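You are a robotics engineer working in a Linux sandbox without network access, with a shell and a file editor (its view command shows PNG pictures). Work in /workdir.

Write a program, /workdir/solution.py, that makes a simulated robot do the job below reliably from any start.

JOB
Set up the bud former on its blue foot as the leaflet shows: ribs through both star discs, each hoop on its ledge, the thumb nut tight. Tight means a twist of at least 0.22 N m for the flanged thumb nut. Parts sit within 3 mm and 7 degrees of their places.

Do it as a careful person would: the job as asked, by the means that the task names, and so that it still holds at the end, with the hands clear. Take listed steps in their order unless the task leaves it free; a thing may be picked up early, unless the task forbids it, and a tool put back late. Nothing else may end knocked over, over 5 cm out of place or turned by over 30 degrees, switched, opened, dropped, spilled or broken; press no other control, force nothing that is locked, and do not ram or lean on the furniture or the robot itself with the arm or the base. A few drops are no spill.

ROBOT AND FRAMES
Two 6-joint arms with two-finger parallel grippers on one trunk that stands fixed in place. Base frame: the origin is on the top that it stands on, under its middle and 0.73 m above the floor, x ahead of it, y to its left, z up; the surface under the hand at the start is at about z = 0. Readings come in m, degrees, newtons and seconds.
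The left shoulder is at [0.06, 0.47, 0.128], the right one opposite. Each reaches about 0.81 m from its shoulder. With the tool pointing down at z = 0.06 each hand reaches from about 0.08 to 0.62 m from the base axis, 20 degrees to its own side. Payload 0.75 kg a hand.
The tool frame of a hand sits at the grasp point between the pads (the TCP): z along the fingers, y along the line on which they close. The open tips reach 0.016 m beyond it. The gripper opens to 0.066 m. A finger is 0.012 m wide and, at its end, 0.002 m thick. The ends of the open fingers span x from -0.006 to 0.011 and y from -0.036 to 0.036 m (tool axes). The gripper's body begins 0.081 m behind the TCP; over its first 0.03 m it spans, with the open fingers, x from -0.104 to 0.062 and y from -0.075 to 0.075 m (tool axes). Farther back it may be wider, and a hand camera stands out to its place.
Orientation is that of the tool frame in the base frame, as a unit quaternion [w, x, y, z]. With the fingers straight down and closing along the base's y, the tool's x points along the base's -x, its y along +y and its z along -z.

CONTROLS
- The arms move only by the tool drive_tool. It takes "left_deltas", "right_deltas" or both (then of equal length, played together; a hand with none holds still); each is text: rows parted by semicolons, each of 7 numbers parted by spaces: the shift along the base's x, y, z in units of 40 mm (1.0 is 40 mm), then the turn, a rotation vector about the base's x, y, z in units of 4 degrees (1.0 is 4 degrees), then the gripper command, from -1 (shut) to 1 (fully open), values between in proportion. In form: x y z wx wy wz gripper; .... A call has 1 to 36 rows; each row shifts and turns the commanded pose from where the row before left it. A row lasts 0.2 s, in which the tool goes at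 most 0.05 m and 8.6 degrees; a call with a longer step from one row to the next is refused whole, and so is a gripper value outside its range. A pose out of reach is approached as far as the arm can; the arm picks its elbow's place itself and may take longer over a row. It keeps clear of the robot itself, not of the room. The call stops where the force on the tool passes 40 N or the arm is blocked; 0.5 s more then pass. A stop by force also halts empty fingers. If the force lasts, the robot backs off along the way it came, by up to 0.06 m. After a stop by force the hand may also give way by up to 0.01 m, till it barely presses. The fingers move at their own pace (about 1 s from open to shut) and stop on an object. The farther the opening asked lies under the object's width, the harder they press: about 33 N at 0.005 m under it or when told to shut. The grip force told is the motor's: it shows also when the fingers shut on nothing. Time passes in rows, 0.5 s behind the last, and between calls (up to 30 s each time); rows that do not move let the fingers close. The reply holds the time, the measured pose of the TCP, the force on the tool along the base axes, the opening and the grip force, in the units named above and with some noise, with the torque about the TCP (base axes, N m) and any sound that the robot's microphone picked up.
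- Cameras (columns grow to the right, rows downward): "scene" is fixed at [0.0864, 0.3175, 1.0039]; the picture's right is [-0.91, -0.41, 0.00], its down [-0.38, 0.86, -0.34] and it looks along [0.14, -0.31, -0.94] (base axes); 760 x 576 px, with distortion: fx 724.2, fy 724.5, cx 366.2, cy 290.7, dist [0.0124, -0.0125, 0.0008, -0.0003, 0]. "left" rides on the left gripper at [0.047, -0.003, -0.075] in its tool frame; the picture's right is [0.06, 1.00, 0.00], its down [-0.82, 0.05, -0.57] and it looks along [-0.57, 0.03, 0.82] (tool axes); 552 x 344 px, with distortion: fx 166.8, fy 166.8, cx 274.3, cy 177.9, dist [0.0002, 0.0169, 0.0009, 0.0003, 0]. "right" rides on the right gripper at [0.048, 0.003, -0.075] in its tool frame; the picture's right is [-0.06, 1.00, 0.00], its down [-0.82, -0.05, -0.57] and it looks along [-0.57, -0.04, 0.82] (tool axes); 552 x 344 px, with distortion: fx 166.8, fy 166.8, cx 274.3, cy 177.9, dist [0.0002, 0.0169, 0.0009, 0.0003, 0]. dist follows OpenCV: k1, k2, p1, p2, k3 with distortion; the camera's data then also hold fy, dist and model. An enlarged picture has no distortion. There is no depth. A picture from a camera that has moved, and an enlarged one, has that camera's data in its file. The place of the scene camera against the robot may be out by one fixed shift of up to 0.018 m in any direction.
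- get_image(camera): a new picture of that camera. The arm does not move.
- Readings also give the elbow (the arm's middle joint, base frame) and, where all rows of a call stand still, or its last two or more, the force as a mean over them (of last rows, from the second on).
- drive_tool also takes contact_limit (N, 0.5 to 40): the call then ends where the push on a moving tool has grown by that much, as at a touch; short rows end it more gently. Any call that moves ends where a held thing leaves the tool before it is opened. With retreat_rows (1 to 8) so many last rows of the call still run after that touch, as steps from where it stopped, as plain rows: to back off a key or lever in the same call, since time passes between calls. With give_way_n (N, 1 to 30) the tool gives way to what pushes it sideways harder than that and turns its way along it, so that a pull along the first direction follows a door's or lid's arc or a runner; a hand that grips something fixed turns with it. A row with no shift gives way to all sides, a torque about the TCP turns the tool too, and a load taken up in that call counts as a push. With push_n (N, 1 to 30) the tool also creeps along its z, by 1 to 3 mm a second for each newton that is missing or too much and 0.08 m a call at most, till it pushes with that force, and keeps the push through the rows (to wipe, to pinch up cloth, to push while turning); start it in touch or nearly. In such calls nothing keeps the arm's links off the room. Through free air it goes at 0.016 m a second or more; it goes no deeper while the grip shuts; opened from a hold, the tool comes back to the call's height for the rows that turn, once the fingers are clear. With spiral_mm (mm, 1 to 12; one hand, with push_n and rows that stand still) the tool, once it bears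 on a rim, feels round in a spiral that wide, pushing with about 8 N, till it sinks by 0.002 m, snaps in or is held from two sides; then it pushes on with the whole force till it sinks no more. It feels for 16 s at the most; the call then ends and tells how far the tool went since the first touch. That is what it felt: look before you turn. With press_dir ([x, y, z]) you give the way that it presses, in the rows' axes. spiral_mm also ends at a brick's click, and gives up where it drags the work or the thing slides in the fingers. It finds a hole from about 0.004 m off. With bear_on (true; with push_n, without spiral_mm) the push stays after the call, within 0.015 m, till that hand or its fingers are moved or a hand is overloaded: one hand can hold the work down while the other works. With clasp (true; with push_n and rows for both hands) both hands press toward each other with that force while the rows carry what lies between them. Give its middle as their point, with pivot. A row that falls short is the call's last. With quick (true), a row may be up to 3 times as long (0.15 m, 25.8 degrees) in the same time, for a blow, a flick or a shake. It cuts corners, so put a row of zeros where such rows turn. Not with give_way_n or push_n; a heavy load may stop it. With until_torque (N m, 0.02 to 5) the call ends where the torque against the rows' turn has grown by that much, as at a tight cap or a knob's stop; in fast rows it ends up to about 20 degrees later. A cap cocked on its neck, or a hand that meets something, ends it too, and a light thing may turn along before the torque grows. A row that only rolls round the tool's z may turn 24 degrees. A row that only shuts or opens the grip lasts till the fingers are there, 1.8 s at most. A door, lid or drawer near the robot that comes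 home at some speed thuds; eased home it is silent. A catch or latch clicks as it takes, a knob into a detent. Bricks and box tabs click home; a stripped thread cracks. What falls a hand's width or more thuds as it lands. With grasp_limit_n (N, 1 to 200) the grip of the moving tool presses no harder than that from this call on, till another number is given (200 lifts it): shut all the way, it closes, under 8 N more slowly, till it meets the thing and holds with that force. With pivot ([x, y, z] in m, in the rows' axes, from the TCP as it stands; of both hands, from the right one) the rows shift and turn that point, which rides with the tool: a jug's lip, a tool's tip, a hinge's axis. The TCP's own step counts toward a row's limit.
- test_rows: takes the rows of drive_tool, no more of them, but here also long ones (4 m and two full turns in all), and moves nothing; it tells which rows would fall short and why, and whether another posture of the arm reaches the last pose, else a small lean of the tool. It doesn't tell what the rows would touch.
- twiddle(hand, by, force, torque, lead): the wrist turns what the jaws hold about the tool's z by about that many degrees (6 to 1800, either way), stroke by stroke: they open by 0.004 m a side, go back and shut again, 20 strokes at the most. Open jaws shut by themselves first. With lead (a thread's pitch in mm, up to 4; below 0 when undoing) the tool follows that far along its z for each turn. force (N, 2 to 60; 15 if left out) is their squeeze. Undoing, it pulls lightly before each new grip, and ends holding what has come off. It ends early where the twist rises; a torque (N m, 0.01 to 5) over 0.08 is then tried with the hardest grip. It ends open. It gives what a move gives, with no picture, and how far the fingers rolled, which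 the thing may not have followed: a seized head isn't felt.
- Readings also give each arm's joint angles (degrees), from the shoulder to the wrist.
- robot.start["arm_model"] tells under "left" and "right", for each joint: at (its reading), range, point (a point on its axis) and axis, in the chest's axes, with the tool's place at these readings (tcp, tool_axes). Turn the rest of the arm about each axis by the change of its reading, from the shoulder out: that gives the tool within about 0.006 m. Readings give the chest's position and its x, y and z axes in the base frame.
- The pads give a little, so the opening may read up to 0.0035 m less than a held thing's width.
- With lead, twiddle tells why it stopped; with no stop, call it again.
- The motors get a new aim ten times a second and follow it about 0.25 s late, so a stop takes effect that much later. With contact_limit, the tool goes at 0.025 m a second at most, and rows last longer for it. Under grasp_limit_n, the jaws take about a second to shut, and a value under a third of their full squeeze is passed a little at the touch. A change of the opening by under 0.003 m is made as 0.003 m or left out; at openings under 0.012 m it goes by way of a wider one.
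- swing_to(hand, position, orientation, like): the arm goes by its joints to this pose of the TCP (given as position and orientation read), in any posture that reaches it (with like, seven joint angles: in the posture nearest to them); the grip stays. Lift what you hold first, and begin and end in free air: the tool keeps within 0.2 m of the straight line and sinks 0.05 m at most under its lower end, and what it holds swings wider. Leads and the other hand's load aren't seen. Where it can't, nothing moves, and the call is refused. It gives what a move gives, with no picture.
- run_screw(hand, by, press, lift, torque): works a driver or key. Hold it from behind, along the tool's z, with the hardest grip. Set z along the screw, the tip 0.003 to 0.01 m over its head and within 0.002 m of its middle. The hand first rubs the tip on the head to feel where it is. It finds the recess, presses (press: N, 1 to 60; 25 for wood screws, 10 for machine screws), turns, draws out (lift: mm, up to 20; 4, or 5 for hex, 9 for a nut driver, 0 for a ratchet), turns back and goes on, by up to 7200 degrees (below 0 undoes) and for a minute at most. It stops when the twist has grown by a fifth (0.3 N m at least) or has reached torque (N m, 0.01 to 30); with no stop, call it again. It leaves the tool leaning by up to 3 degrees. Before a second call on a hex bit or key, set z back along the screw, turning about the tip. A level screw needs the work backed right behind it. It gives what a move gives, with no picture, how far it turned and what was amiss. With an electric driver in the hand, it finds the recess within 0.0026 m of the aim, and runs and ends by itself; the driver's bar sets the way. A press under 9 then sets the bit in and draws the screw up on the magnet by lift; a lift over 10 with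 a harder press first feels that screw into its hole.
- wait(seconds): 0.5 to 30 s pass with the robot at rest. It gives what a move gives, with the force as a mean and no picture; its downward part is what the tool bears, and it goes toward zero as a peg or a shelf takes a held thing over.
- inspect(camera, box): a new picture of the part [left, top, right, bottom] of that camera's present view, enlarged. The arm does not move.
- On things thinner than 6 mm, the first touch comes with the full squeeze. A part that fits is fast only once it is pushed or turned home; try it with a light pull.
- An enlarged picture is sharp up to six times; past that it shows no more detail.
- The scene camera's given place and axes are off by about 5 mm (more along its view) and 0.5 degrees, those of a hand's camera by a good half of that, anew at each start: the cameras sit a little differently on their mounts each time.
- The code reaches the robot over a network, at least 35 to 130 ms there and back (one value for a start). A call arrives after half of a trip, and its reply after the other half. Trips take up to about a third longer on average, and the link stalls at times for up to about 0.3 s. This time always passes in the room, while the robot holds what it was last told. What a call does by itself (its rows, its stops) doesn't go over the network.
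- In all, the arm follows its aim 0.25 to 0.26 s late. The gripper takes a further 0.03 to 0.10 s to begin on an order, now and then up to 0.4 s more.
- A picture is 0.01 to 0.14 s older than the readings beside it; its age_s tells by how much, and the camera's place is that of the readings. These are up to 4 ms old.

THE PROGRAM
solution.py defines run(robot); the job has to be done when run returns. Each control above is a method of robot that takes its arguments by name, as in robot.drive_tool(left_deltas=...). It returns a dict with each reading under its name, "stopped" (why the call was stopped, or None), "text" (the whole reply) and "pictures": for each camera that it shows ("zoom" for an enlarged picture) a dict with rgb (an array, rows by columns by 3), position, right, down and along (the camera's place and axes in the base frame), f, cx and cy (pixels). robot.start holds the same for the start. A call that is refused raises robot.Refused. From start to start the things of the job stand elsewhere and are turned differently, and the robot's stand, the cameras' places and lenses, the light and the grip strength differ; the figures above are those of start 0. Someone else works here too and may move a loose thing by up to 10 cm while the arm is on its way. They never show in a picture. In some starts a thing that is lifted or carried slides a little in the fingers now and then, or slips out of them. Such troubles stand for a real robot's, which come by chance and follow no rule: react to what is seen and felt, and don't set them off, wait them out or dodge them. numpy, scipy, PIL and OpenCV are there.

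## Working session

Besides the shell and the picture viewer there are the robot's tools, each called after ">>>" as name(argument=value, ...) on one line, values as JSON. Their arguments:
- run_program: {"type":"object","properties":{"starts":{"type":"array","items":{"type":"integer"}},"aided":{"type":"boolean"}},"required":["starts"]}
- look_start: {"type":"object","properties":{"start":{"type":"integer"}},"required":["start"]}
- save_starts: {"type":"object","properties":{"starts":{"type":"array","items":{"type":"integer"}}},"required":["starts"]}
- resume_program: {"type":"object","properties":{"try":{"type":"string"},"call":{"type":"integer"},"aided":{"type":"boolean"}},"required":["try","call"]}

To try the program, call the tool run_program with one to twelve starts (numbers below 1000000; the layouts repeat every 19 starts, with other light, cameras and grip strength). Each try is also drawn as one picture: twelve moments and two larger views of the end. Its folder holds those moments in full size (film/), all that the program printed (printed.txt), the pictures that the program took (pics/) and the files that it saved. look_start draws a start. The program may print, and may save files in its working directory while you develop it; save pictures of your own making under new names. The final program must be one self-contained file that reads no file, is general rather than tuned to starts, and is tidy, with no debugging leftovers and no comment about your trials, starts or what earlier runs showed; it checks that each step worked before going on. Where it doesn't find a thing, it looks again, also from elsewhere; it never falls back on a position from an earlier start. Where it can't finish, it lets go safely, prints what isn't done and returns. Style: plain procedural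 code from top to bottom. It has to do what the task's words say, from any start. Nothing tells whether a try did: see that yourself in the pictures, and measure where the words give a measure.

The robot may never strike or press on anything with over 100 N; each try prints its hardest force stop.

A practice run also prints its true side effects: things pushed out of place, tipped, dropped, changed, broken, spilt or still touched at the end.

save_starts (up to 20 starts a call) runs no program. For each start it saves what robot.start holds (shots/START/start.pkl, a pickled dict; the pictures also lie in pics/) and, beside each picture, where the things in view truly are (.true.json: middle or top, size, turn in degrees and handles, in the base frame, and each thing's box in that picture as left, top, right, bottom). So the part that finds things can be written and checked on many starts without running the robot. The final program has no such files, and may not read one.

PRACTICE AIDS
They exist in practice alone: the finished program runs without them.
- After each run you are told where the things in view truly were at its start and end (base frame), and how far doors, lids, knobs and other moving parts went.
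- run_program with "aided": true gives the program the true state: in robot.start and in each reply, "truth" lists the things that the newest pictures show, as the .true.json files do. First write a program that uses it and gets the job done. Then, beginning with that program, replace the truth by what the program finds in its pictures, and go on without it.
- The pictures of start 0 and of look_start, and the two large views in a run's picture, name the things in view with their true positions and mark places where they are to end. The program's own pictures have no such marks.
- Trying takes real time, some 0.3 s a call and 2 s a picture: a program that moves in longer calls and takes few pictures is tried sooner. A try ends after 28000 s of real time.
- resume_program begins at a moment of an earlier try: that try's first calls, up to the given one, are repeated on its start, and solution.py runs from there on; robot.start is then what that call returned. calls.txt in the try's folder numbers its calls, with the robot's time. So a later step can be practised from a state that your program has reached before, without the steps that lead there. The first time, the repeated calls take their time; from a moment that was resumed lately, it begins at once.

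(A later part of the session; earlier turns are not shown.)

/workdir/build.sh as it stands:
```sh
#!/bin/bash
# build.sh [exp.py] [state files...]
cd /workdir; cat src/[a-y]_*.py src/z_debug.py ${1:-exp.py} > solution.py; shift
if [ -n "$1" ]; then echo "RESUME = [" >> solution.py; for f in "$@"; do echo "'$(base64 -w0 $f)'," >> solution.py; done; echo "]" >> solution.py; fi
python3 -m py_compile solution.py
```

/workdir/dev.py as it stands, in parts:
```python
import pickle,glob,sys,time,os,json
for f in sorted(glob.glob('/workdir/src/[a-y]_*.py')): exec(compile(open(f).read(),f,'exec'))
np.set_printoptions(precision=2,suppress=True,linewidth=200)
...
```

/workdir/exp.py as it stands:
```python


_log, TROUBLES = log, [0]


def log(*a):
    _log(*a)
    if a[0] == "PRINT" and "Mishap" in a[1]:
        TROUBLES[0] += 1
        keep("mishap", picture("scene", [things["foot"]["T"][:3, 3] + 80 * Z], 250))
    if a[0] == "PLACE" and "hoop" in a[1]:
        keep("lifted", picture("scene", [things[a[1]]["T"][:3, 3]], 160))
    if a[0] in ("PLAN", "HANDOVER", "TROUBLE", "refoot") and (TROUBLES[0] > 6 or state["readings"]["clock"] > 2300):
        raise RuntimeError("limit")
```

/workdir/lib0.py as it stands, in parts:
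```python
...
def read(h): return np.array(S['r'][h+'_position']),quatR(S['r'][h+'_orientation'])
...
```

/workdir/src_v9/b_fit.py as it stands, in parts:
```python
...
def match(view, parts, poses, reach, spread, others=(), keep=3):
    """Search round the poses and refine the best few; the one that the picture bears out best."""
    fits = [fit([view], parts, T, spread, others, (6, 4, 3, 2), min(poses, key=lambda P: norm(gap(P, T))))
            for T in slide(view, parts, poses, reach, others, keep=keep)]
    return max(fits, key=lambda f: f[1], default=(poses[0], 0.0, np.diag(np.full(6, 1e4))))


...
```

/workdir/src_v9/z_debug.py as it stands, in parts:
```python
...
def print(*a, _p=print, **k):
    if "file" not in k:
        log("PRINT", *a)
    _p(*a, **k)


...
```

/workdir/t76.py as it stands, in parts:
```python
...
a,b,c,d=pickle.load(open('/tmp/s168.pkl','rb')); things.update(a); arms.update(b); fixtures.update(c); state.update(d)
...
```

```bash
cd /workdir && cat src/h_plan.py src/i_act.py
```

```text
# ---------------------------------------------------------------- choosing a hand and a grasp

HANDOVER_COST = 12


def jaws_for(width):
    return min(width + (10 if width < 10 else 14), FULL_OPENING)


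def seats(name):
    """The poses that a part may take next in the former, in the foot's frame, each with a cost."""
    kind = things[name]["kind"]
    height = pose((0, 0, SEAT_HEIGHTS[kind]))
    if kind in HOOPS:
        return [(0, height @ spin(a + 22.5)) for a in range(0, 360, 45)]
    if kind != "rib":
        return [(0, height @ S) for S in KINDS[kind]["turns"] if S[2, 2] > 0]
    # The far sockets are filled first, since the hands cannot reach them over other ribs.
    used = [azimuth(t["seat"][:3, 0]) for t in things.values() if t["kind"] == "rib" and t["seat"] is not None]
    free = [height @ spin(a) for a in range(0, 360, 45) if all(abs(wrap(a - b)) > 20 for b in used)]
    farthest = max(on_foot(S)[0, 0] for S in free)
    delay = 20 if farthest > 0.5 else 5
    return [(delay * (on_foot(S)[0, 0] < farthest - 0.2), S) for S in free if used or on_foot(S)[0, 0] == farthest]


def rib_pose(seat, out, side, up=20, lean=0, yaw=0):
    """A rib off its seat: outward, sideways and upward, leaning out and turned about its inner edge."""
    return on_foot(seat) @ pose((20 + out, side, up + 20), (0, lean, 0)) @ spin(yaw) @ pose((-20, 0, -20))


def hoop_pose(kind, T, angle):
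    """A hoop held at one side may droop. Moved on this arc about its far side at T, that side comes to rest there."""
    return T @ pose(2 * KINDS[kind]["radius"] * (heading(angle) - X)[[2, 0, 1]] + 1.5 * Y)


def undrooped(kind, T):
    """A hoop that lies aslant is taken as if it were level and had drooped about the place where it is held."""
    if kind not in HOOPS:
        return T
    wire = pose(KINDS[kind]["radius"] * Y)
    return T @ wire @ pose(turn=-azimuth(T[2, 2:0:-1]) * X) @ inv(wire)


def way_in(kind, seat, drop, yaw=0):
    """Poses of a part on its way to its seat, or to where it is let go to slide down the rest of the way."""
    if kind == "rib":
        return [rib_pose(seat, 34, 0, 20, 4), rib_pose(seat, 22, -yaw / 5, 20, 4, yaw), rib_pose(seat, 0, 0), on_foot(seat)]
    if kind in HOOPS:
        angles = np.linspace(60, np.degrees(np.arcsin(max(drop, 4) / (2 * KINDS[kind]["radius"]))), 7)
        return [pose(15 * Z) @ hoop_pose(kind, on_foot(seat), 60)] + [hoop_pose(kind, on_foot(seat), a) for a in angles]
    return [pose((0, 0, z)) @ on_foot(seat) for z in np.linspace(ROD_TOP + 14 - seat[2, 3], drop, 5)]


def way_out(kind, T):
    """Poses of a part that is lifted from where it rests."""
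    if kind in HOOPS:
        return [hoop_pose(kind, T, a) for a in (10, 20, 30, 40)] + [pose(z * Z) @ hoop_pose(kind, T, 40) for z in (20, 45)]
    return [pose(32 * Z) @ T]


def reach_lane(hand, P, width):
    """Poses of the tool with the jaws' opening, in to a grasp or back from it."""
    return [(backed(arms[hand], P, far), jaws_for(width)) for far in (0, 50, 25, 12)]


def lane_strain(hand, lane):
    arm, total, first = arms[hand], 0, None
    for T, _ in lane:
        q = joints_to(arm, T)
        first = q if first is None else first
        total = max(total, strain(arm, q) if np.abs(q - first).max() < 60 else np.inf)
        if total == np.inf:
            break
    return total


def crowding(groups, cloud, needed=1):
    """What the lack of room costs for these groups of solids; endless where one of them touches the cloud."""
    least = 40
    for group in groups:
        least = min(least, clearance(group, cloud))
        if least < needed:
            return np.inf
    return 4 * np.exp(-least / 3)


def best_lane(hand, options, cloud):
    """The cheapest of the (cost, lane, result) options, with the arm's strain and the lack of room counted in.

    A part never sits in the fingers quite as planned, so a hand that already holds one makes do with less.
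    """
    arm, best = arms[hand], (np.inf, None)
    for cost, lane, result in sorted(((c + lane_strain(hand, lane), lane, result) for c, lane, result in options), key=cheapness):
        if cost >= best[0]:
            break
        groups = (solids(arm, joints_to(arm, T), gape) for T, gape in lane)
        best = min(best, (cost + crowding(groups, cloud, -1.5 if arm["load"] else 1), result), key=cheapness)
    return best


def best_pick(hand, name, G, width, cloud):
    """The cost of picking up the part with a grasp, and the best of its own turns: in sight, and a hoop by its top."""
    kind, T, options = things[name]["kind"], things[name]["T"], []
    eyes = np.array([(T @ S @ G @ pose(-18 * Z) @ arms[hand]["mount"])[:3, 3] for S in KINDS[kind]["turns"]])
    for S, blind in zip(KINDS[kind]["turns"], hidden(eyes, apply(T, body_of(name)["middle"]), bodies([name]))):
        P = undrooped(kind, T @ S)
        cost = 20 * (norm(T[2, :2]) - (T @ S)[2, 1]) if name in HOOPS else 4 * blind
        options.append((cost, reach_lane(hand, P @ G, width) + [(W @ G, width) for W in way_out(kind, P)[::-2]], S))
    return best_lane(hand, options, cloud)


def best_place(hand, name, G, width, cloud):
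    """The cost of setting the part with a grasp, its seat, how far above that to let it go, and how to turn a rib."""
    kind, options = things[name]["kind"], []
    manners = {"rib": [(0, 10), (0, -10)], "nut": [(0, 0)]}.get(kind, [(drop, 0) for drop in (0, 8, 16, 24, 32, 44)])
    for cost, seat in seats(name):
        for drop, yaw in manners:
            way = [(eased(arms[hand], T @ G, 0 if k else 4), width) for k, T in enumerate(way_in(kind, seat, drop, yaw))]
            if lane_strain(hand, way[:1]) == np.inf:
                break
            options.append((cost + (drop / 16) ** 2, reach_lane(hand, way[-1][0], width) + way, (seat, drop, yaw)))
    return best_lane(hand, options, cloud)


def placings(hand, name):
    """The part's grasps, each with its cost for setting the part with this hand; high where it cannot."""
    cloud = obstacles(hand, [name], False)
    return [(cost + min(best_place(hand, name, G, width, cloud)[0], 30 + chance.uniform(0, 5)), width, G)
            for cost, width, G in KINDS[things[name]["kind"]]["grasps"]]


def meeting_place(giver, name, first, second):
    """The cost and pose of the part in the air, where the giver and the other hand can both have their (grasp, width)."""
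    hands = {giver: first, other(giver): second}
    across = unit(hands["right"][0][:3, 2] - hands["left"][0][:3, 2] + 1e-3)
    align = pose(turn=unit(np.cross(across, Y) + 1e-6) * np.degrees(np.arccos(across @ Y))) @ pose(-body_of(name)["middle"])
    options = []
    for _ in range(400):
        T = pose(chance.uniform((170, -200, 200), (400, 250, 330)), chance.normal(0, 20, 3)) @ pose(turn=chance.uniform(0, 360) * Y) @ align
        options.append((sum(lane_strain(hand, reach_lane(hand, T @ G, width)[:2]) for hand, (G, width) in hands.items()), T))
    cloud = obstacles(giver, [name], False)
    for cost, T in sorted(options, key=cheapness):
        both = [solids(arms[hand], joints_to(arms[hand], T @ G), width) for hand, (G, width) in hands.items()]
        if cost < np.inf and clearance([*both[0], *both[1], (body_of(name), T)], cloud) > 30:
            return cost, T
    return np.inf, None


def opened_hand(P, width):
    """The hand's solids at a grasp and on the way to it."""
    return [hand_solids(P @ pose(-far * Z), jaws_for(width)) for far in (0, 25, 50, 12)]


def plan_handover(giver, name, G, width, takes):
    """The cost of passing a part held by a grasp to the other hand, where they meet, and which of the takes it uses."""
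    aloft, options, best = pose((0, 0, 1000)), [], (np.inf, None)
    cloud = np.vstack([apply(T, body["skin"]) for group in opened_hand(aloft @ G, width)[:2] for body, T in group])
    for cost, take_width, take in sorted(takes, key=cheapness):
        for S in KINDS[things[name]["kind"]]["turns"] if len(options) < 12 else ():
            tight = 3 * crowding(opened_hand(aloft @ S @ take, take_width), cloud)
            options += [(cost + tight, S, take, take_width)] if tight < 4 else []
    for cost, S, take, take_width in sorted(options, key=cheapness):
        if cost + 1 < best[0]:
            meeting, T = meeting_place(giver, name, (G, width), (S @ take, take_width))
            best = min(best, (cost + meeting, (T, S, take, take_width)), key=cheapness)
    return best


def plan_pick(name, whim):
    """Which hand takes the part and how, if any can. After a mishap, whim brings other choices into play."""
    grasps = sorted(((c + chance.uniform(0, whim), w, G) for c, w, G in KINDS[things[name]["kind"]]["grasps"]), key=cheapness)
    clouds, picks, best = {hand: obstacles(hand, [name], False) for hand in arms}, [], (np.inf, None)
    for (cost, width, G), hand in product(grasps, arms):
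        picking, turn = best_pick(hand, name, G, width, clouds[hand]) if cost < best[0] else (np.inf, None)
        if cost + picking < best[0]:
            picks.append((cost + picking, (hand, name, turn, G, width)))
            best = min(best, (cost + picking + best_place(hand, name, G, width, clouds[hand])[0], picks[-1][1]), key=cheapness)
    takes = {hand: placings(other(hand), name) for hand in arms} if best[0] > HANDOVER_COST + 3 else {}
    for cost, (hand, _, turn, G, width) in sorted(picks, key=cheapness) if takes else ():
        if cost + HANDOVER_COST + min(takes[hand], key=cheapness)[0] + 1 < best[0]:
            cost += HANDOVER_COST + plan_handover(hand, name, G, width, takes[hand])[0]
            best = min(best, (cost, (hand, name, turn, G, width)), key=cheapness)
    log("PLAN", name, best[0], best[1] and (best[1][0], best[1][4], round(180 - tilt_of(best[1][3])), best[1][3][:3, 3]))
    return best[1]


def plan_drag(hand, name):
    """The cost of drawing a part toward more room with the shut fingertips on its middle, and the tool's way."""
    body, T, cloud, options = body_of(name), things[name]["T"], obstacles(hand, [name], False), []
    spot, skin = apply(T, body["middle"]), apply(T, body["skin"])
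    spot[2] = skin[norm(skin[:, :2] - spot[:2]) < 12, 2].max(initial=max(skin[:, 2].min(), 0) + 2)
    starts = [pose(spot) @ spin(a) @ grasp((0, 0, 0), chance.uniform(0, 55), 16, b) for a, b in chance.uniform(0, 360, (900, 2))]
    starts = [A for A in starts if best_lane(hand, [(0, reach_lane(hand, A, -6), True)], cloud)[1]][:40]
    for way, far in product(map(heading, range(0, 360, 15)), (30, 60, 90)):
        if clearance([(body, pose(d * way + 4 * Z) @ T) for d in range(15, far + 1, 15)], cloud) > -1:
            cost = max(130 - norm(cloud - spot - far * way).min(), 0) / 8 + chance.uniform(0, 1)
            for A in starts:
                B = pose((far + KINDS[things[name]["kind"]].get("radius", 0)) * way) @ A
                options.append((cost, [(T, 0) for T in np.linspace(A, B, 5)] + reach_lane(hand, B, -6), (hand, A, B)))
    return best_lane(hand, options, cloud)


# ---------------------------------------------------------------- taking and holding parts

PADS = pose((2.5, 0, 10))


def look_at(camera, name, poses, margin):
    return picture(camera, np.vstack([apply(T, KINDS[things[name]["kind"]]["hull"]["corners"]) for T in poses]), margin)


def sight(view, name, poses, doubt, spread):
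    """Look for a part within doubt millimetres of one of the poses. Returns its pose and how well the view shows it."""
    reach = doubt * view["f"][0] / max(apply(inv(view["T"]), apply(poses[0], body_of(name)["middle"]))[2], 40)
    T, share, _ = match(view, [(body_of(name), SAME)], poses, min(reach, 90), spread, bodies([name]))
    keep("sight", view, name=name, T=T, share=share)
    return T, share


def assembly():
    """The foot and the parts on it, in the foot's frame."""
    return [(body_of("foot"), SAME)] + [(body_of(n), t["seat"]) for n, t in things.items() if t["seat"] is not None]


def foot_in(view):
    """Where a view shows the foot with the parts on it, if it does."""
    F = levelled(things["foot"]["T"])
    loose = bodies(["foot"] + [n for n, t in things.items() if t["seat"] is not None])
    T, share, _ = match(view, assembly(), [F], 40, (3, 3, 2, 0.4, 0.4, 0.7), loose)
    log("foot", share, gap(things["foot"]["T"], T))
    keep("foot", view, name="foot", T=T, share=share)
    return T if share > 0.4 else None


def sight_foot(hand, points, needed=True):
    """Take the foot's place as this hand's camera sees it from here, so that the arm's own errors cancel."""
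    view = picture(hand, apply(things["foot"]["T"], points), 10)
    F = foot_in(view)
    if F is not None:
        things["foot"]["T"] = F
    elif needed and not side_views("foot", things["foot"]["T"]):
        raise Trouble("the foot is not where it was")
    return view


def side_views(name, T):
    """The observing hand's view of a part at the former, if it has one, set right by where it shows the foot."""
    if state["observer"] is None:
        return []
    view = look_at(state["observer"], name, [T], 15)
    F = foot_in(view)
    return [] if F is None else [dict(view, T=on_foot(inv(F)) @ view["T"])]


def sight_in_all(views, name, poses, doubt, spread):
    """Look for a part in the last of the views and fit it to them all, unless they bear out the first pose better."""
    seeds = poses[0], sight(views[-1], name, poses, doubt, spread)[0]
    return max((fit(views, [(body_of(name), SAME)], T, spread, bodies([name]), (5, 3, 2))[:2] for T in seeds), key=lambda f: f[1])


def holding(hand):
    return max(arms[hand]["width"] - 5, 0.4) < opening_now(hand) < arms[hand]["width"] + 3


def check_hold(hand):
    """Measure how the part sits in the fingers. It may have slid, or swung about the pads."""
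    arm, name, before, pads = arms[hand], arms[hand]["load"], part_pose(hand), tool_pose(hand) @ PADS
    if not holding(hand):
        raise Trouble(f"the {name} has slipped in the fingers")
    if name in HOOPS:
        return
    axes = np.kron(np.eye(2), pads[:3, :3])
    axes[:3, 3:] = np.radians(np.cross(pads[:3, :3].T, before[:3, 3] - pads[:3, 3])).T
    spread = axes @ np.diag(np.square([1, 0.7, 1, 1.2, 2, 1.2])) @ axes.T
    best, best_share = before, 0
    for swing, doubt, enough in ((0, 2, 0.8), (6, 9 if state["observer"] else 2, 0.65), (39, 12, 0)):
        poses = [pads @ pose(turn=a * Y) @ inv(pads) @ before for a in sorted(range(-swing, swing + 1, 3), key=abs)]
        if swing != 6:
            views = [look_at(hand, name, poses, doubt + 8)] + side_views(name, before)
        T, share = sight_in_all(views, name, poses, doubt, spread)
        log("hold", swing, share, gap(SAME, inv(pads) @ T @ inv(before) @ pads), opening_now(hand))
        if share > best_share + 0.06:
            best, best_share = T, share
        if best_share > enough:
            break
    if best_share < 0.4:
        raise Trouble(f"the camera does not make out the {name} in the fingers")
    arm["hold"] = inv(tool_pose(hand)) @ best


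def rack_parts(name):
    """The names of the rack and the ribs in it, and their shapes and poses in the frame of this rib's socket."""
    group = [n for n in ["rack", *racked()] if not missing([n])]
    return group, [(body_of(n), inv(socket(name)) @ things[n]["T"]) for n in group]


def sight_rack(hand, name):
    """A rib seen edge on tells little of its place, so go by the whole rack."""
    view, (group, parts) = look_at(hand, name, [things[name]["T"]], 25), rack_parts(name)
    T, whole, _ = match(view, parts, [socket(name)], 50, (5, 5, 2, 0.7, 0.7, 1), bodies(group))
    for n, (_, P) in zip(group, parts) if whole > 0.6 else ():
        things[n]["T"] = T @ P
    (_, upright), (P, share) = [sight(view, name, poses, 1.5, (1.5, 1.5, 2, 1, 1, 1.5)) for poses in ([T], leanings(T))]
    log("racked", whole, upright, share, gap(T, P))
    return P if share > upright + 0.12 else T


def take(hand, name, turn, G, width):
    """Close the fingers on a part, guided by the hand's camera. For a thin part on the table, their tips touch that."""
    arm, kind, T = arms[hand], things[name]["kind"], things[name]["T"] @ turn
    arm["width"] = width
    set_jaws(hand, jaws_for(width))
    travel(hand, joints_to(arm, backed(arm, undrooped(kind, T) @ G, 50)))
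    T, doubt = (sight_rack(hand, name), 1.5) if name in racked() else (T, 10)
    for back, within in ((18, 3), (0, (0.9, 1, 1.8) if "disc" in name else (1.3, 1.8, 1.8))):
        view = look_at(hand, name, [T], doubt + 7)
        sideways = 2.5 if arms[other(hand)]["load"] else doubt
        fallen = things[name]["touched"] and not arms[other(hand)]["load"]
        poses = [pose(z * Z) @ T for z in ((0, -3, 3, -6, 6) if fallen and back else (0,))]
        T, share = sight(view, name, poses, doubt, (sideways, sideways, 2, 0.7 + fallen, 0.7 + fallen, 2))
        log("see", name, share, gap(things[name]["T"] @ turn, T))
        if share < 0.55:
            let_go(hand)
            lose(name)
            raise Trouble(f"the {name} is not where it was")
        things[name]["T"], doubt, goal = T, min(doubt, 3), undrooped(kind, T) @ G
        above = min(apply(P, body["corners"])[:, 2].min() for body, P in hand_solids(goal, width))
        goal = pose(max(1.5 - above, 0) * Z) @ goal
        land(hand, backed(arm, goal, back), within, backed(arm, goal, back + 9), PADS[:3, 3])
    if above < 3:
        glide(hand, pose(-(max(above, 1.5) + 2) * Z) @ goal, 1, False)
    set_jaws(hand, 0)
    log("shut", opening_now(hand), state["readings"][hand + "_finger_force"], gap(tool_pose(hand), undrooped(kind, T) @ G), above)
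    things[name]["touched"] = True
    if not holding(hand):
        let_go(hand)
        lose(name)
        raise Trouble(f"the fingers missed the {name}")
    hold = inv(tool_pose(hand)) @ undrooped(kind, squared([view], kind, T))
    hold[1, 3] = inv(G)[1, 3]
    arm.update(load=name, hold=hold)


def let_go(hand):
    """Ease off, open the fingers and draw them back."""
    arm = arms[hand]
    if arm["load"]:
        things[arm["load"]]["T"], arm["load"] = part_pose(hand), None
    follow(hand, [joints_now(hand)] * 2, False)
    set_jaws(hand, jaws_for(arm["width"]))
    glide(hand, backed(arm, tool_pose(hand), 45), 4, False)


def carry(hand, poses, pace):
    """Bring the held part straight through the poses."""
    stops = [tool_pose(hand)] + [T @ inv(arms[hand]["hold"]) for T in poses]
    follow(hand, [joints_now(hand)] + [q for A, B in zip(stops, stops[1:]) for q in line(hand, A, B, pace)[1:]], False)


def lift_clear(hand):
    """Lift the held part out of whatever it stands in, the former included, and on till it has room."""
    name, T = arms[hand]["load"], part_pose(hand)
    x, y, z = apply(inv(things["foot"]["T"]), T[:3, 3])
    if name in RIBS and np.hypot(x, y) < 40 and z < 70:
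        up = pose(max(PLATE_TOP + 20 - z, 0) * Z) @ T
        carry(hand, [up, up @ pose((42 - np.hypot(x, y), 0, 0))], 3)
    elif name not in RIBS + HOOPS and np.hypot(x, y) < 15 and z < ROD_TOP + 14:
        carry(hand, [pose((ROD_TOP + 14 - z) * Z) @ T], 4)
    elif z < ROD_TOP:
        carry(hand, [P for P in way_out(things[name]["kind"], T) if P[2, 3] < ROD_TOP + 50], 4)
    for _ in range(5):
        q = joints_now(hand)
        if room(hand, q, obstacles(hand)) < 0:
            follow(hand, spaced(arms[hand], [q, raised(arms[hand], q, 25 * Z)], 4), False)


def unrack(hand):
    """Twist the held rib to and fro out of the rack. If it jams there, the arm sags and the rack comes up with it."""
    name, (group, parts) = arms[hand]["load"], rack_parts(arms[hand]["load"])
    S = pose(apply(part_pose(hand), TAB) - apply(socket(name), TAB)) @ socket(name)
    for twist in (1.5, 3, 3):
        carry(hand, [about_tab(S, twist * (-1) ** k * (k < 6) * Z, 2 * k) for k in range(1, 7)], 2)
        log("unrack", twist, apply(inv(S) @ part_pose(hand), TAB) - TAB)
        if apply(inv(S) @ part_pose(hand), TAB)[2] > 9:
            break
    carry(hand, [S @ pose(32 * Z)], 4)
    view, hung = look_at(hand, name, [S], 25), [about_tab(part_pose(hand), a * X) for a in range(-12, 13, 3)]
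    down, up = [match(view, parts, poses, 12, (2, 2, 2, 1, 1, 1), bodies(group))[1] for poses in ([S], hung)]
    log("unracked", down, up, apply(inv(S) @ part_pose(hand), TAB) - TAB)
    keep("unrack", view, name="rack", T=S @ parts[0][1])
    if up > max(down + 0.1, 0.5):
        carry(hand, [S], 3)
        let_go(hand)
        things[name]["touched"] = False
        raise Trouble(f"the {name} sticks in the rack")


def drag(name, hand, start, end):
    """Press the shut fingertips lightly on a part and draw it along."""
    log("DRAG", name, hand, start[:3, 3], end[:3, 3])
    arms[hand]["width"], things[name]["touched"] = -6, True
    park(other(hand))
    set_jaws(hand, 0)
    travel(hand, joints_to(arms[hand], backed(arms[hand], start, 50)))
    for T in start, pose(-6 * Z) @ start, pose(-6 * Z) @ end, pose(4 * Z) @ end:
        glide(hand, T, 3, False)
    let_go(hand)
    lose(name)


def pick(names, whim):
    """Pick up the first of the parts that a hand can take. One that has fallen into a tight spot is drawn out first."""
    plan = next(filter(None, (plan_pick(name, whim) for name in names)), None)
    if plan is None:
        ways = [plan_drag(hand, names[0]) for hand in arms if things[names[0]]["last"] and names[0] not in racked()]
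        if ways and min(ways, key=cheapness)[1]:
            drag(names[0], *min(ways, key=cheapness)[1])
        raise Trouble(f"no hand can take the {names[0]}")
    hand, lift = plan[0], unrack if plan[1] in racked() else lift_clear
    park(other(hand))
    take(*plan)
    lift(hand)
    check_hold(hand)
    return hand


def hand_over(giver, meeting, turn, G, width):
    """Pass the held part to the other hand in the air."""
    arm, name, taker = arms[giver], arms[giver]["load"], other(giver)
    log("HANDOVER", name, giver, meeting[:3, 3])
    park(taker)
    travel(giver, joints_to(arm, meeting @ inv(arm["hold"])))
    check_hold(giver)
    things[name]["T"] = part_pose(giver)
    take(taker, name, turn, G, width)
    let_go(giver)
    check_hold(taker)
    park(giver)
    return taker


def put_down(hand):
    """Lower the held part, as it hangs, to a place on the table with room for it to tip over, and let it go."""
    arm, name, T = arms[hand], arms[hand]["load"], part_pose(hand)
    kind, cloud, options = things[name]["kind"], obstacles(hand), []
    hull, G = KINDS[kind]["hull"], inv(arm["hold"])
    low = min(apply(P, body["corners"])[:, 2].min() for body, P in [(hull, T), *hand_solids(tool_pose(hand), FULL_OPENING)])
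    for place, turn in product(table_grid(40), range(0, 360, 45)):
        P = pose(place + 2 * Z) @ spin(turn) @ pose(-np.r_[apply(T, hull["middle"])[:2], low]) @ T
        space = norm(cloud[::5] - place).min()
        if space > 60 and clearance([(hull, pose(30 * Z) @ P)], cloud + 30 * Z) > 25:
            lane = reach_lane(hand, P @ G, arm["width"]) + [(way_out(kind, P)[-1] @ G, arm["width"])]
            options.append((norm(place - T[:3, 3]) / 100 + max(150 - space, 0) / 8, lane, P))
    P = best_lane(hand, options, cloud)[1]
    if P is None:
        raise Trouble(f"there is no free place for the {name}")
    travel(hand, joints_to(arm, way_out(kind, P)[-1] @ G))
    carry(hand, way_out(kind, P)[-2::-1] + [P], 3)
    let_go(hand)
    lose(name)
```

```bash
cd /workdir && cat src/j_set.py src/k_run.py src/z_debug.py
```

```text
# ---------------------------------------------------------------- setting parts

NUT_PITCH = 1.25
ROLL = np.eye(6)[5]


def post_observer(hand, seat, yaw):
    """A hand's camera sees its rib only edge on, so bring the other hand to where it sees most of it from the side."""
    eye, S, name = other(hand), on_foot(seat), arms[hand]["load"]
    arm, target, best = arms[eye], apply(S, (30, 0, 50)), (0, None)
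    work = [b for T in way_in("rib", seat, 0, yaw) for b in solids(arms[hand], joints_to(arms[hand], T @ inv(arms[hand]["hold"])), 16)]
    cloud = np.vstack([obstacles(eye, (), False)] + [apply(T, body["skin"]) for body, T in work])
    for turn, tilt in product(range(-90, 91, 15), (50, 65, 80)):
        q = joints_to(arm, gazing(arm, target, 300, turn, tilt))
        if strain(arm, q) < 3 and room(eye, q, cloud) > 30:
            view = dict(state["lenses"][eye], T=eye_pose(arm, q, arm["cal"]))
            points, _ = seen_edges(view, [(body_of(name), S @ pose((0, 0, 14)))], bodies([name]) + work[8:12])
            best = min(best, (-(points[:, 2] < 90).sum() * (0.3 + abs(unit(target - view["T"][:3, 3]) @ S[:3, 1])), q), key=cheapness)
    log("observer", best[0])
    if best[1] is not None:
        travel(eye, best[1])
        state["observer"] = eye


def land_part(hand, T, within, back, point=(0, 0, 0)):
    grasp_pose = inv(arms[hand]["hold"])
    land(hand, T @ grasp_pose, within, T @ pose(back) @ grasp_pose, apply(arms[hand]["hold"], point))


def sway_about(hand, T, sway):
    """Circle the held part twice about the pose T, by shifts and turns in its own axes."""
    arm, t = arms[hand], np.linspace(0, 4 * np.pi, 21)
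    swing = np.stack([np.cos(t), np.sin(t), 0 * t, np.sin(t / 2), 0 * t, np.sin(t / 2)], 1) * sway
    swing *= np.clip(4 - np.abs(2 * t / np.pi - 4), 0, 1)[:, None]
    tools = [T @ pose(s[:3], s[3:]) @ inv(arm["hold"]) for s in swing]
    follow(hand, [joints_now(hand)] + [joints_to(arm, eased(arm, P, 1.5)) for P in tools], False)


def feed(hand, goal, sway):
    """Push the held part down to the goal. Where it catches, sway it ever wider under a light push."""
    size, last, caught = 0.4, np.inf, np.inf
    for _ in range(40):
        left = part_pose(hand)[2, 3] - goal[2, 3]
        log("feed", left, gap(part_pose(hand), goal), np.array(state["readings"][hand + "_contact_force"]))
        if left < 2:
            return
        if last - left > 1.5:
            carry(hand, [pose(max(left - 8, -3) * Z) @ goal], 3)
        elif size < 4.5 or caught - left > 4:
            size, caught = 1.2 if caught - left > 4 else size + 0.8, left
            log("sway", size)
            sway_about(hand, pose((left - 8) * Z) @ goal, size * sway)
        else:
            break
        last = left
    raise Trouble(f"the {arms[hand]['load']} does not go on")


def at_height(seat, z):
    return on_foot(pose((z - seat[2, 3]) * Z) @ seat)


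def thread_on(hand, seat, drop):
    """Put the held part over the rod's tip and on down to just above its seat. The nut stays on the tip."""
    name = arms[hand]["load"]
    lowest = seat[2, 3] + max(drop, 2 if name == "nut" else 12)
    entry = max(SQUARE_TOP - 10, lowest)
    sight_foot(hand, rod(20, 90, ROD_TOP))
    land_part(hand, at_height(seat, ROD_TOP + 4), 1.5, 9 * Z)
    feed(hand, at_height(seat, entry), np.array([1, 1, 0, 0, 0, 1.2 if "disc" in name else 0]))
    for z in np.linspace(entry, lowest, int((entry - lowest + 10) / 20) + 1)[1:]:
        carry(hand, [at_height(seat, z)], 3)
        log("down", gap(part_pose(hand), at_height(seat, z)))
        if part_pose(hand)[2, 3] - z > 11:
            break
    check_hold(hand)


def lay_hoop(hand, seat, drop):
    """Lower the held hoop over the ribs, its far side first."""
    name = arms[hand]["load"]
    sight_foot(hand, rod(50, 90, ROD_TOP))
    carry(hand, way_in(name, seat, drop)[1:4], 4)
    sight_foot(hand, rod(60, 70, ROD_TOP))
    land_part(hand, way_in(name, seat, drop)[3], 1.2, (0, -6, 7), KINDS[name]["radius"] * Y)
    carry(hand, way_in(name, seat, drop)[4:], 3)
    log("laid", gap(part_pose(hand), way_in(name, seat, drop)[-1]), opening_now(hand), np.array(state["readings"][hand + "_contact_force"]))
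    keep("laid", picture("scene", [things["foot"]["T"][:3, 3] + 80 * Z], 130))


def rib_offset(hand, seat, point):
    return apply(inv(on_foot(seat)) @ part_pose(hand), point) - point


def enter_slot(hand, seat, disc, view, yaw):
    """Lead the rib's inner edge into a disc's slot: one corner first, swept across the slot's mouth."""
    radius, D = KINDS[disc]["body"]["corners"][:, 0].max(), things[disc]["T"]
    T, share = sight(view, disc, [D @ spin(a) for a in range(-4, 5)], 1, (0.3, 0.3, 0.3, 0.2, 0.2, 1))
    middle = np.radians(gap(D, T)[5]) * radius if share > 0.6 and len(pending("rib")) == 8 else 0
    edge = np.array([20, 0, SEAT_HEIGHTS[disc] - PLATE_TOP - 16])
    mouth, way = radius - 20 - 0.07 * (edge[2] - 20), np.sign(yaw)
    for side in middle + np.array([0, 1.5, -1.5, 3, -3]):
        sweep = [rib_pose(seat, mouth + out, side + way * across, 20, 4, yaw) for out, across in ((4, -2), (-1.5, -2), (-4.5, 3))]
        land_part(hand, sweep[0], (2, 1, 3), 9 * X, edge)
        carry(hand, sweep[1:] + [rib_pose(seat, mouth - 7, side, 20, 4)], 1)
        check_hold(hand)
        log("entered", disc, side, way, radius - 20 - rib_offset(hand, seat, edge)[0])
        if rib_offset(hand, seat, edge)[0] < radius - 23:
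            return
        carry(hand, [rib_pose(seat, mouth + 8, side, 20, 4)], 3)
    raise Trouble(f"the rib does not go into the {disc}")


def enter_socket(hand, seat):
    """Set the rib's tab down, each time where the socket is likeliest to be after the misses so far, till it sinks in."""
    grid = np.mgrid[-4:4.1:0.2, -3:3.1:0.2].reshape(2, -1).T
    odds, drift = np.exp(-0.5 * ((grid / (1.3, 0.9)) ** 2).sum(1)), np.zeros(2)
    for hop in range(12):
        out, side = max(grid, key=lambda g: odds @ np.exp(-norm(grid - g) ** 2)) - drift
        carry(hand, [rib_pose(seat, out, side, 16), rib_pose(seat, out, side, 3)], 2)
        if hop % 2 and rib_offset(hand, seat, TAB)[2] > 8:
            sway_about(hand, rib_pose(seat, out, side, 4), np.array([1.5, 1.5, 0, 0, 0, 0]))
        check_hold(hand)
        at = rib_offset(hand, seat, TAB)
        log("hop", hop, out, side, at)
        if norm(at[:2]) > 8:
            break
        if at[2] < 8:
            carry(hand, [rib_pose(seat, *at[:2], -1)], 2)
            return
        drift += (at[:2] - (out, side) - drift) / 2
        odds *= 1 - 0.8 * np.exp(-0.5 * (norm(grid - at[:2]) / 0.5) ** 2)
        carry(hand, [rib_pose(seat, *at[:2], 19)], 3)
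    raise Trouble("the rib does not go into its socket")


def slot_in(hand, seat, yaw):
    """Slide the held rib sideways into both discs' slots, and then down into its socket."""
    sight_foot(hand, rod(50, 14, 120))
    check_hold(hand)
    view = picture(hand, apply(on_foot(seat), block(0, 45, -25, 25, 36, 104)), 5)
    enter_slot(hand, seat, "wide disc", view, yaw)
    enter_slot(hand, seat, "narrow disc", view, yaw / 2)
    carry(hand, [rib_pose(seat, 1, 0)], 2)
    check_hold(hand)
    enter_socket(hand, seat)


def confirm(hand, name, seat):
    """Look for a part that was let go on the former: on its seat, or stuck on the way there."""
    thing, top = things[name], 4 if name in HOOPS else 25 if name in RIBS else ROD_TOP + 1 - seat[2, 3]
    for poses in [seat], [seat] + [pose(z * Z) @ seat for z in np.arange(-8 * (name == "nut"), top, 4)]:
        frame = rod(60, 50, ROD_TOP) if name in RIBS + HOOPS else rod(15, seat[2, 3] - 10, poses[-1][2, 3] + 40)
        thing["T"] = on_foot(seat) if len(poses) == 1 else None
        views = [sight_foot(hand, frame, False)] + side_views(name, on_foot(seat))
        T, share = sight_in_all(views, name, [on_foot(P) for P in poses], 4, (2, 2, 3, 2, 2, 3))
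        off = gap(on_foot(seat), T)
        log("SET", name, share, off)
        if share > 0.55 and norm(np.r_[off[:2], max(off[2], 0)]) < 3.5 and norm(off[3:5]) < 3.5:
            thing["seat"] = seat
            return
    if share > 0.55 and name not in HOOPS:
        thing["T"] = T


def set_part(hand, seat, drop, yaw):
    arm, name = arms[hand], arms[hand]["load"]
    log("PLACE", name, hand, "drop", drop, azimuth(on_foot(seat)[:3, 0]))
    state["last set"] = name, seat
    park(other(hand))
    travel(hand, joints_to(arm, eased(arm, way_in(things[name]["kind"], seat, 0)[0] @ inv(arm["hold"]), 4)))
    try:
        if name in RIBS:
            post_observer(hand, seat, yaw)
            slot_in(hand, seat, yaw)
        else:
            check_hold(hand)
            (lay_hoop if name in HOOPS else thread_on)(hand, seat, drop)
    except Trouble as trouble:
        log("TROUBLE", trouble)
        if holding(hand):
            raise
    let_go(hand)
    lose(name)
    confirm(hand, name, seat)
    state["observer"] = None
    if things[name]["seat"] is None:
        raise Trouble(f"the {name} is not in its place")


def over_nut(hand, place, twist, back=0):
    """The tool's pose in which the wrist's twist alone turns the nut: upright, or as nearly so as the arm reaches."""
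    arm, knob = arms[hand], place + 13 * Z
    for lean in np.arange(0, 8, 0.5):
        T = pose(knob) @ spin(azimuth(knob - arm["shoulder"])) @ pose(turn=(0, 180 - lean - back / 2, 0)) @ pose((0, 0, -10 - back))
        if joints_to(arm, T)[2] > 18:
            break
    return T @ spin(twist)


def twist_now(hand):
    """The torque with which the thing in the fingers resists being screwed on."""
    return -np.array(state["readings"][hand + "_torque"]) @ tool_pose(hand)[:3, 2]


def wring(hand):
    """Turn the nut on degree by degree, since the fingers slip off it under twice the twist asked for. Returns the twist."""
    q, twists = joints_now(hand), [0, 0]
    for more in range(1, 10):
        drive(hand, [q + lag(q, ROLL) + more * ROLL] * 3)
        twists.append(twist_now(hand))
        if min(twists[-2:]) > 0.32:
            break
    log("twists", np.array(twists))
    return sorted(twists)[-2]


def screw_on(hand, place):
    """Turn the nut by three quarters of a turn, or till it bears and then a little more. Returns the twist reached."""
    end = joints_to(arms[hand], over_nut(hand, place - 0.75 * NUT_PITCH * Z, 135))
    for _ in range(30):
        path = np.linspace(joints_now(hand), end, int(abs(end[5] - joints_now(hand)[5]) / 2.6) + 1)
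        if len(path) < 3:
            break
        try:
            drive(hand, [q + lag(q, ROLL) for q in path[1:37]], until_torque=0.12)
            log("turned", twist_now(hand), joints_now(hand) - path[:37][-1])
            if twist_now(hand) < 0.15:
                continue
        except Trouble as trouble:
            log("STOP", trouble, twist_now(hand))
            if not holding(hand):
                raise
        twist = wring(hand)
        if twist > 0.2:
            return twist
    return 0


def tighten():
    """Screw the nut down stroke by stroke, till it lies on the ribs and holds a twist well over the one asked for."""
    nut, hand = things["nut"], nearest_hand(things["foot"]["T"][:3, 3])
    arm, height, twist = arms[hand], nut["seat"][2, 3], 0
    arm["width"] = 29
    park(other(hand))
    set_jaws(hand, jaws_for(29))
    travel(hand, joints_to(arm, over_nut(hand, on_foot(nut["seat"])[:3, 3], -135, 28)))
    for _ in range(24):
        seat, nut["seat"] = nut["seat"], None
        view = sight_foot(hand, rod(45, 110, 185), False)
        poses = [at_height(seat, z) @ spin(a) for z in np.arange(RIB_TOP, ROD_TOP, 3) for a in (0, 10, 20)]
        T, share = sight(view, "nut", poses, 3, (1, 1, 2, 1, 1, 5))
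        log("NUT", share, gap(things["foot"]["T"], T))
        if share < 0.45:
            lose("nut")
            raise Trouble("the nut is not on the rod")
        before, height = height, np.clip(apply(inv(things["foot"]["T"]), T[:3, 3])[2], RIB_TOP, SEAT_HEIGHTS["nut"])
        nut["seat"] = pose((height - seat[2, 3]) * Z) @ seat
        if twist > 0.28 and min(before, height) < RIB_TOP + 3:
            return
        place = np.r_[T[:2, 3], on_foot(nut["seat"])[2, 3]]
        land(hand, over_nut(hand, place, -135), (1.5, 2, 2.5), over_nut(hand, place, -135, 12), PADS[:3, 3])
        set_jaws(hand, 0)
        if not holding(hand):
            raise Trouble("the fingers missed the nut")
        twist = screw_on(hand, place)
        follow(hand, [joints_now(hand)] * 2, False)
        set_jaws(hand, jaws_for(29))
        follow(hand, list(np.linspace(joints_now(hand), joints_to(arm, over_nut(hand, place, -135)), 36)), False)
        glide(hand, over_nut(hand, place, -135, 20), 4, False)
    raise Trouble("the nut does not come tight")


# ---------------------------------------------------------------- the job

STEPS = ["short sleeve", "wide disc", "long sleeve", "narrow disc"] + 8 * ["rib"] + HOOPS + ["nut"]


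def install(kind, mishaps):
    """Set one part of a kind, going on from however things are. A hand that cannot set its part passes it on."""
    hand = next((h for h in arms if arms[h]["load"]), None)
    if hand and mishaps % 3 == 0:
        put_down(hand)
    if not any(arm["load"] for arm in arms.values()):
        if mishaps or missing(pending(kind)) == pending(kind):
            find_again(pending(kind))
        names = sorted((name for name in pending(kind) if not missing([name])), key=lambda name: -things[name]["T"][0, 3])
        if not names:
            raise Trouble(f"the {kind} is nowhere to be seen")
        hand = pick(np.roll(names, -(mishaps // 3)).tolist(), min(mishaps, 3))
    for _ in range(4):
        held = hand, arms[hand]["load"], inv(arms[hand]["hold"]), arms[hand]["width"]
        cost, placing = best_place(*held, obstacles(hand, (), False))
        passing, plan = plan_handover(*held, placings(other(hand), held[1])) if cost > HANDOVER_COST + 3 else (np.inf, None)
        if placing and cost < HANDOVER_COST + passing:
            return set_part(hand, *placing)
        if plan is None:
            break
        hand = hand_over(hand, *plan)
    raise Trouble(f"no hand can set the {kind}")


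def draw_back():
    """Bring both hands into free air, each with its part if it still holds one."""
    state["observer"] = None
    for hand in sorted(arms, key=lambda h: arms[h]["load"] is not None):
        name = arms[hand]["load"]
        if name and holding(hand):
            lift_clear(hand)
        elif name or room(hand, joints_now(hand), obstacles(hand)) < 15:
            let_go(hand)
            if name:
                lose(name)


def do_step(kind, left, mishaps):
    """Do one step of the leaflet, with so many parts of its kind left. After a mishap the hands draw back first."""
    if mishaps:
        draw_back()
        hand = min(arms, key=lambda h: (arms[h]["load"] is not None, h != nearest_hand(things["foot"]["T"][:3, 3])))
        find_foot(hand)
        if "last set" in state and missing(state["last set"][:1]):
            confirm(hand, *state["last set"])
    if len(pending(kind)) == left:
        install(kind, mishaps)
    if kind == "nut":
        tighten()


def stand_down(mishaps):
    """Put down whatever is still held and bring both hands clear."""
    draw_back()
    for hand in sorted(arms, reverse=mishaps % 2):
        if arms[hand]["load"]:
            put_down(hand)
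        park(hand)


def persist(action, *details):
    """Go on trying an action, which is told the number of mishaps so far. Returns whether it worked in the end."""
    for mishaps in range(9):
        try:
            action(*details, mishaps)
            return True
        except (Trouble, state["robot"].Refused) as trouble:
            print(f"Mishap: {trouble}")
    return False


def run(robot):
    start_up(robot)
    steps = list(STEPS)
    if persist(survey):
        while steps and persist(do_step, steps[0], len(pending(steps[0]))):
            steps.pop(0)
            checkpoint(steps[:1])
    if not persist(stand_down):
        steps.append("bringing the hands clear")
    print("Not done: " + ", ".join(steps) if steps else "The bud former is set up and its nut is tight.")


import pickle, time, traceback
np.set_printoptions(precision=2, suppress=True, linewidth=200)
LOG = open("log.txt", "w")
KEPT = [0]
SEEN = set()
T0 = time.time()


def log(*a):
    print("%6.1f %4d" % (state["readings"]["clock"], time.time() - T0), *[round(float(x), 2) if isinstance(x, (float, np.floating)) else x for x in a], file=LOG, flush=True)


def keep(tag, view, **k):
    KEPT[0] += 1
    log("pic", KEPT[0], tag, *[v for n, v in k.items() if isinstance(v, float)], k.get("name", ""))
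    d = {n: v for n, v in view.items() if isinstance(n, str) and n not in ("slopes", "fingers", "rgb", "maps")}
    d["png"] = cv2.imencode(".png", view["rgb"])[1]
    d.update(tag=tag, info=k, things={n: dict(t) for n, t in things.items()}, fixtures={n: f[1] for n, f in fixtures.items()},
             arms={h: dict(a) for h, a in arms.items()}, readings={n: v for n, v in state["readings"].items() if n not in ("pictures", "text", "truth")})
    with open("views.pkl", "ab") as f:
        pickle.dump(d, f)


class Counting:
    def __init__(self, robot, calls=0):
        self._r, self.calls = robot, calls

    def __getattr__(self, name):
        f = getattr(self._r, name)
        if name in ("start", "Refused"):
            return f

        def call(**k):
            self.calls += 1
            r = f(**k)
            if name == "drive_tool":
                t = r["text"].split("\n")[0]
                import re
                key = re.sub(r"[-0-9.]+", "#", t)[:60]
                if key not in SEEN:
                    SEEN.add(key); log("TEXT", r["text"][:400].replace("\n", " | "))
            return r
        return call


def checkpoint(tag):
    import zlib
    log("CHECKPOINT", tag, state["robot"].calls)
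    lenses = {c: {k: (np.zeros_like(v) if k == "rgb" else v) for k, v in l.items() if isinstance(k, str) and k not in ("slopes", "maps")} for c, l in state["lenses"].items()}
    st = {k: v for k, v in state.items() if k not in ("robot", "lenses", "readings")}
    st.update(lenses=lenses, readings={n: v for n, v in state["readings"].items() if n not in ("pictures", "text", "truth")})
    open("state_%d.pkl" % state["robot"].calls, "wb").write(zlib.compress(pickle.dumps(dict(state=st, arms=arms, things=things, fixtures=fixtures, calls=state["robot"].calls))))


_start_up, _survey, _run = start_up, survey, run


def start_up(robot):
    if "RESUME" not in globals():
        return _start_up(Counting(robot))
    import base64, zlib
    ds = [pickle.loads(zlib.decompress(base64.b64decode(r))) for r in RESUME]
    d = min(ds, key=lambda d: abs(d["state"]["readings"]["clock"] - robot.start["clock"]) + 1000 * sum(norm(np.array(d["state"]["readings"][h + "_position"]) - robot.start[h + "_position"]) for h in ("left", "right")))
    state.update(d["state"], robot=Counting(robot, d["calls"])); arms.update(d["arms"]); things.update(d["things"]); fixtures.update(d["fixtures"])
    state.setdefault("observer", None)
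    for arm in arms.values():
        arm.setdefault("doubt", AIM_DOUBT); arm.setdefault("width", 66)
    for t in things.values():
        t.setdefault("last", []); t.setdefault("touched", t["seat"] is not None)
        if t["seat"] is not None and t["kind"] != "nut":
            STEPS.remove(t["kind"])


def survey(mishaps):
    if "RESUME" not in globals():
        _survey(mishaps)
        log("MISSING", missing(things))
        checkpoint("survey")


def print(*a, _p=print, **k):
    if "file" not in k:
        log("PRINT", *a)
    _p(*a, **k)


def run(robot):
    try:
        _run(robot)
    except Exception:
        log(traceback.format_exc()); print(traceback.format_exc()[-250:])
    log("END")


_play, _follow = play, follow


def play(hand, steps, **options):
    arm = arms[hand]
    arm.setdefault("true", read_pose(hand))
    for s in steps:
        arm["true"] = nudged(arm["true"], s)
    try:
        _play(hand, steps, **options)
    except Trouble:
        arm["true"] = read_pose(hand)
        raise


def follow(hand, path, free=True):
    arm, before = arms[hand], joints_now(hand)
    _follow(hand, path, free)
    if free and np.abs(joints_now(hand) - path[-1]).max() > 2.5:
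        log("BIG MISS", joints_now(hand) - path[-1], state["readings"]["text"][:300].replace("\n", " | "))
    with open("moves.pkl", "ab") as f:
        pickle.dump(dict(hand=hand, path=np.array(path), before=before, after=joints_now(hand), true=joints_for(arm, arm["true"]), free=free, load=arm["load"],
                         clock=state["readings"]["clock"], force=state["readings"][hand + "_contact_force"], torque=state["readings"][hand + "_torque"]), f)
```

```bash
cd /workdir && sed -i 's/TROUBLES\[0\] > 6 or state\["readings"\]\["clock"\] > 2300/TROUBLES[0] > 9 or state["readings"]["clock"] > 2700/' exp.py && ./build.sh && timeout 560 python3 dry.py runs/030_start170/state_72.pkl 2>&1 | tail -15
```

```text
 825.3   98 PLAN rib 2 2.31 ('right', 6, 30, array([56.83, -0.  , 76.18]))
 852.1   98 PLACE rib 2 right drop 0 -135.34
 895.5  100 PLAN rib 1 0.74 ('left', 6, 20, array([60.09,  0.  , 74.66]))
 921.9  100 PLACE rib 1 left drop 0 179.66
 968.5  113 PLAN large hoop 1.79 ('right', 4, 24, array([-2.5 , 72.55,  6.85]))
1007.1  114 PLACE large hoop right drop 0 157.16
1038.9  121 PLAN middle hoop 2.51 ('right', 4, 24, array([ 2.5 , 59.55,  6.85]))
1060.7  122 PLACE middle hoop right drop 0 157.16
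1085.1  139 PLAN small hoop 4.15 ('right', 4, 33, array([ 2.5 , 44.58,  6.29]))
1106.3  139 PLACE small hoop right drop 0 112.16
1128.1  140 PLAN nut 5.04 ('left', 29, 30, array([-2.74, -0.73, 22.91]))
1151.7  140 PLACE nut left drop 0 -60.34
1319.7  141 PRINT The bud former is set up and its nut is tight.
1319.7  141 END
```

```bash
cd /workdir && cat > final.py <<'EOF'
import re, glob, ast, sys
src = "".join(open(f).read() for f in sorted(glob.glob("src/[a-y]_*.py")))
lines = [l for l in src.split("\n") if not re.match(r"\s*(log|keep|checkpoint)\(", l)]
out = "\n".join(lines)
tree = ast.parse(out)
for node in ast.walk(tree):
    if isinstance(node, ast.ExceptHandler) and node.name and not any(isinstance(n, ast.Name) and n.id == node.name for n in ast.walk(node)):
        lines[node.lineno - 1] = lines[node.lineno - 1].replace(" as " + node.name, "")
out = "\n".join(lines)
tree = ast.parse(out)
for fn in ast.walk(tree):
    if isinstance(fn, ast.FunctionDef):
        stored = {n.id for n in ast.walk(fn) if isinstance(n, ast.Name) and isinstance(n.ctx, ast.Store)} | {a.arg for a in fn.args.args}
        loaded = {n.id for n in ast.walk(fn) if isinstance(n, ast.Name) and isinstance(n.ctx, ast.Load)}
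        un = stored - loaded - {"_"}
        if un: print("unused in", fn.name, un)
names = {n.id for n in ast.walk(tree) if isinstance(n, ast.Name) and isinstance(n.ctx, ast.Load)}
for node in tree.body:
    if isinstance(node, ast.FunctionDef) and node.name not in names: print("unused function", node.name)
    if isinstance(node, ast.Assign):
        for n in ast.walk(node):
            if isinstance(n, ast.Name) and isinstance(n.ctx, ast.Store) and n.id not in names: print("unused const", n.id)
for bad in ("log", "keep", "checkpoint", "open", "pickle"):
    if any(isinstance(n, ast.Call) and isinstance(n.func, ast.Name) and n.func.id == bad for n in ast.walk(tree)): print("LEFTOVER", bad)
open(sys.argv[1] if len(sys.argv) > 1 else "final_solution.py", "w").write(out)
print(len(lines), "lines")
EOF
python3 final.py
```

```text
unused function run
2003 lines
```

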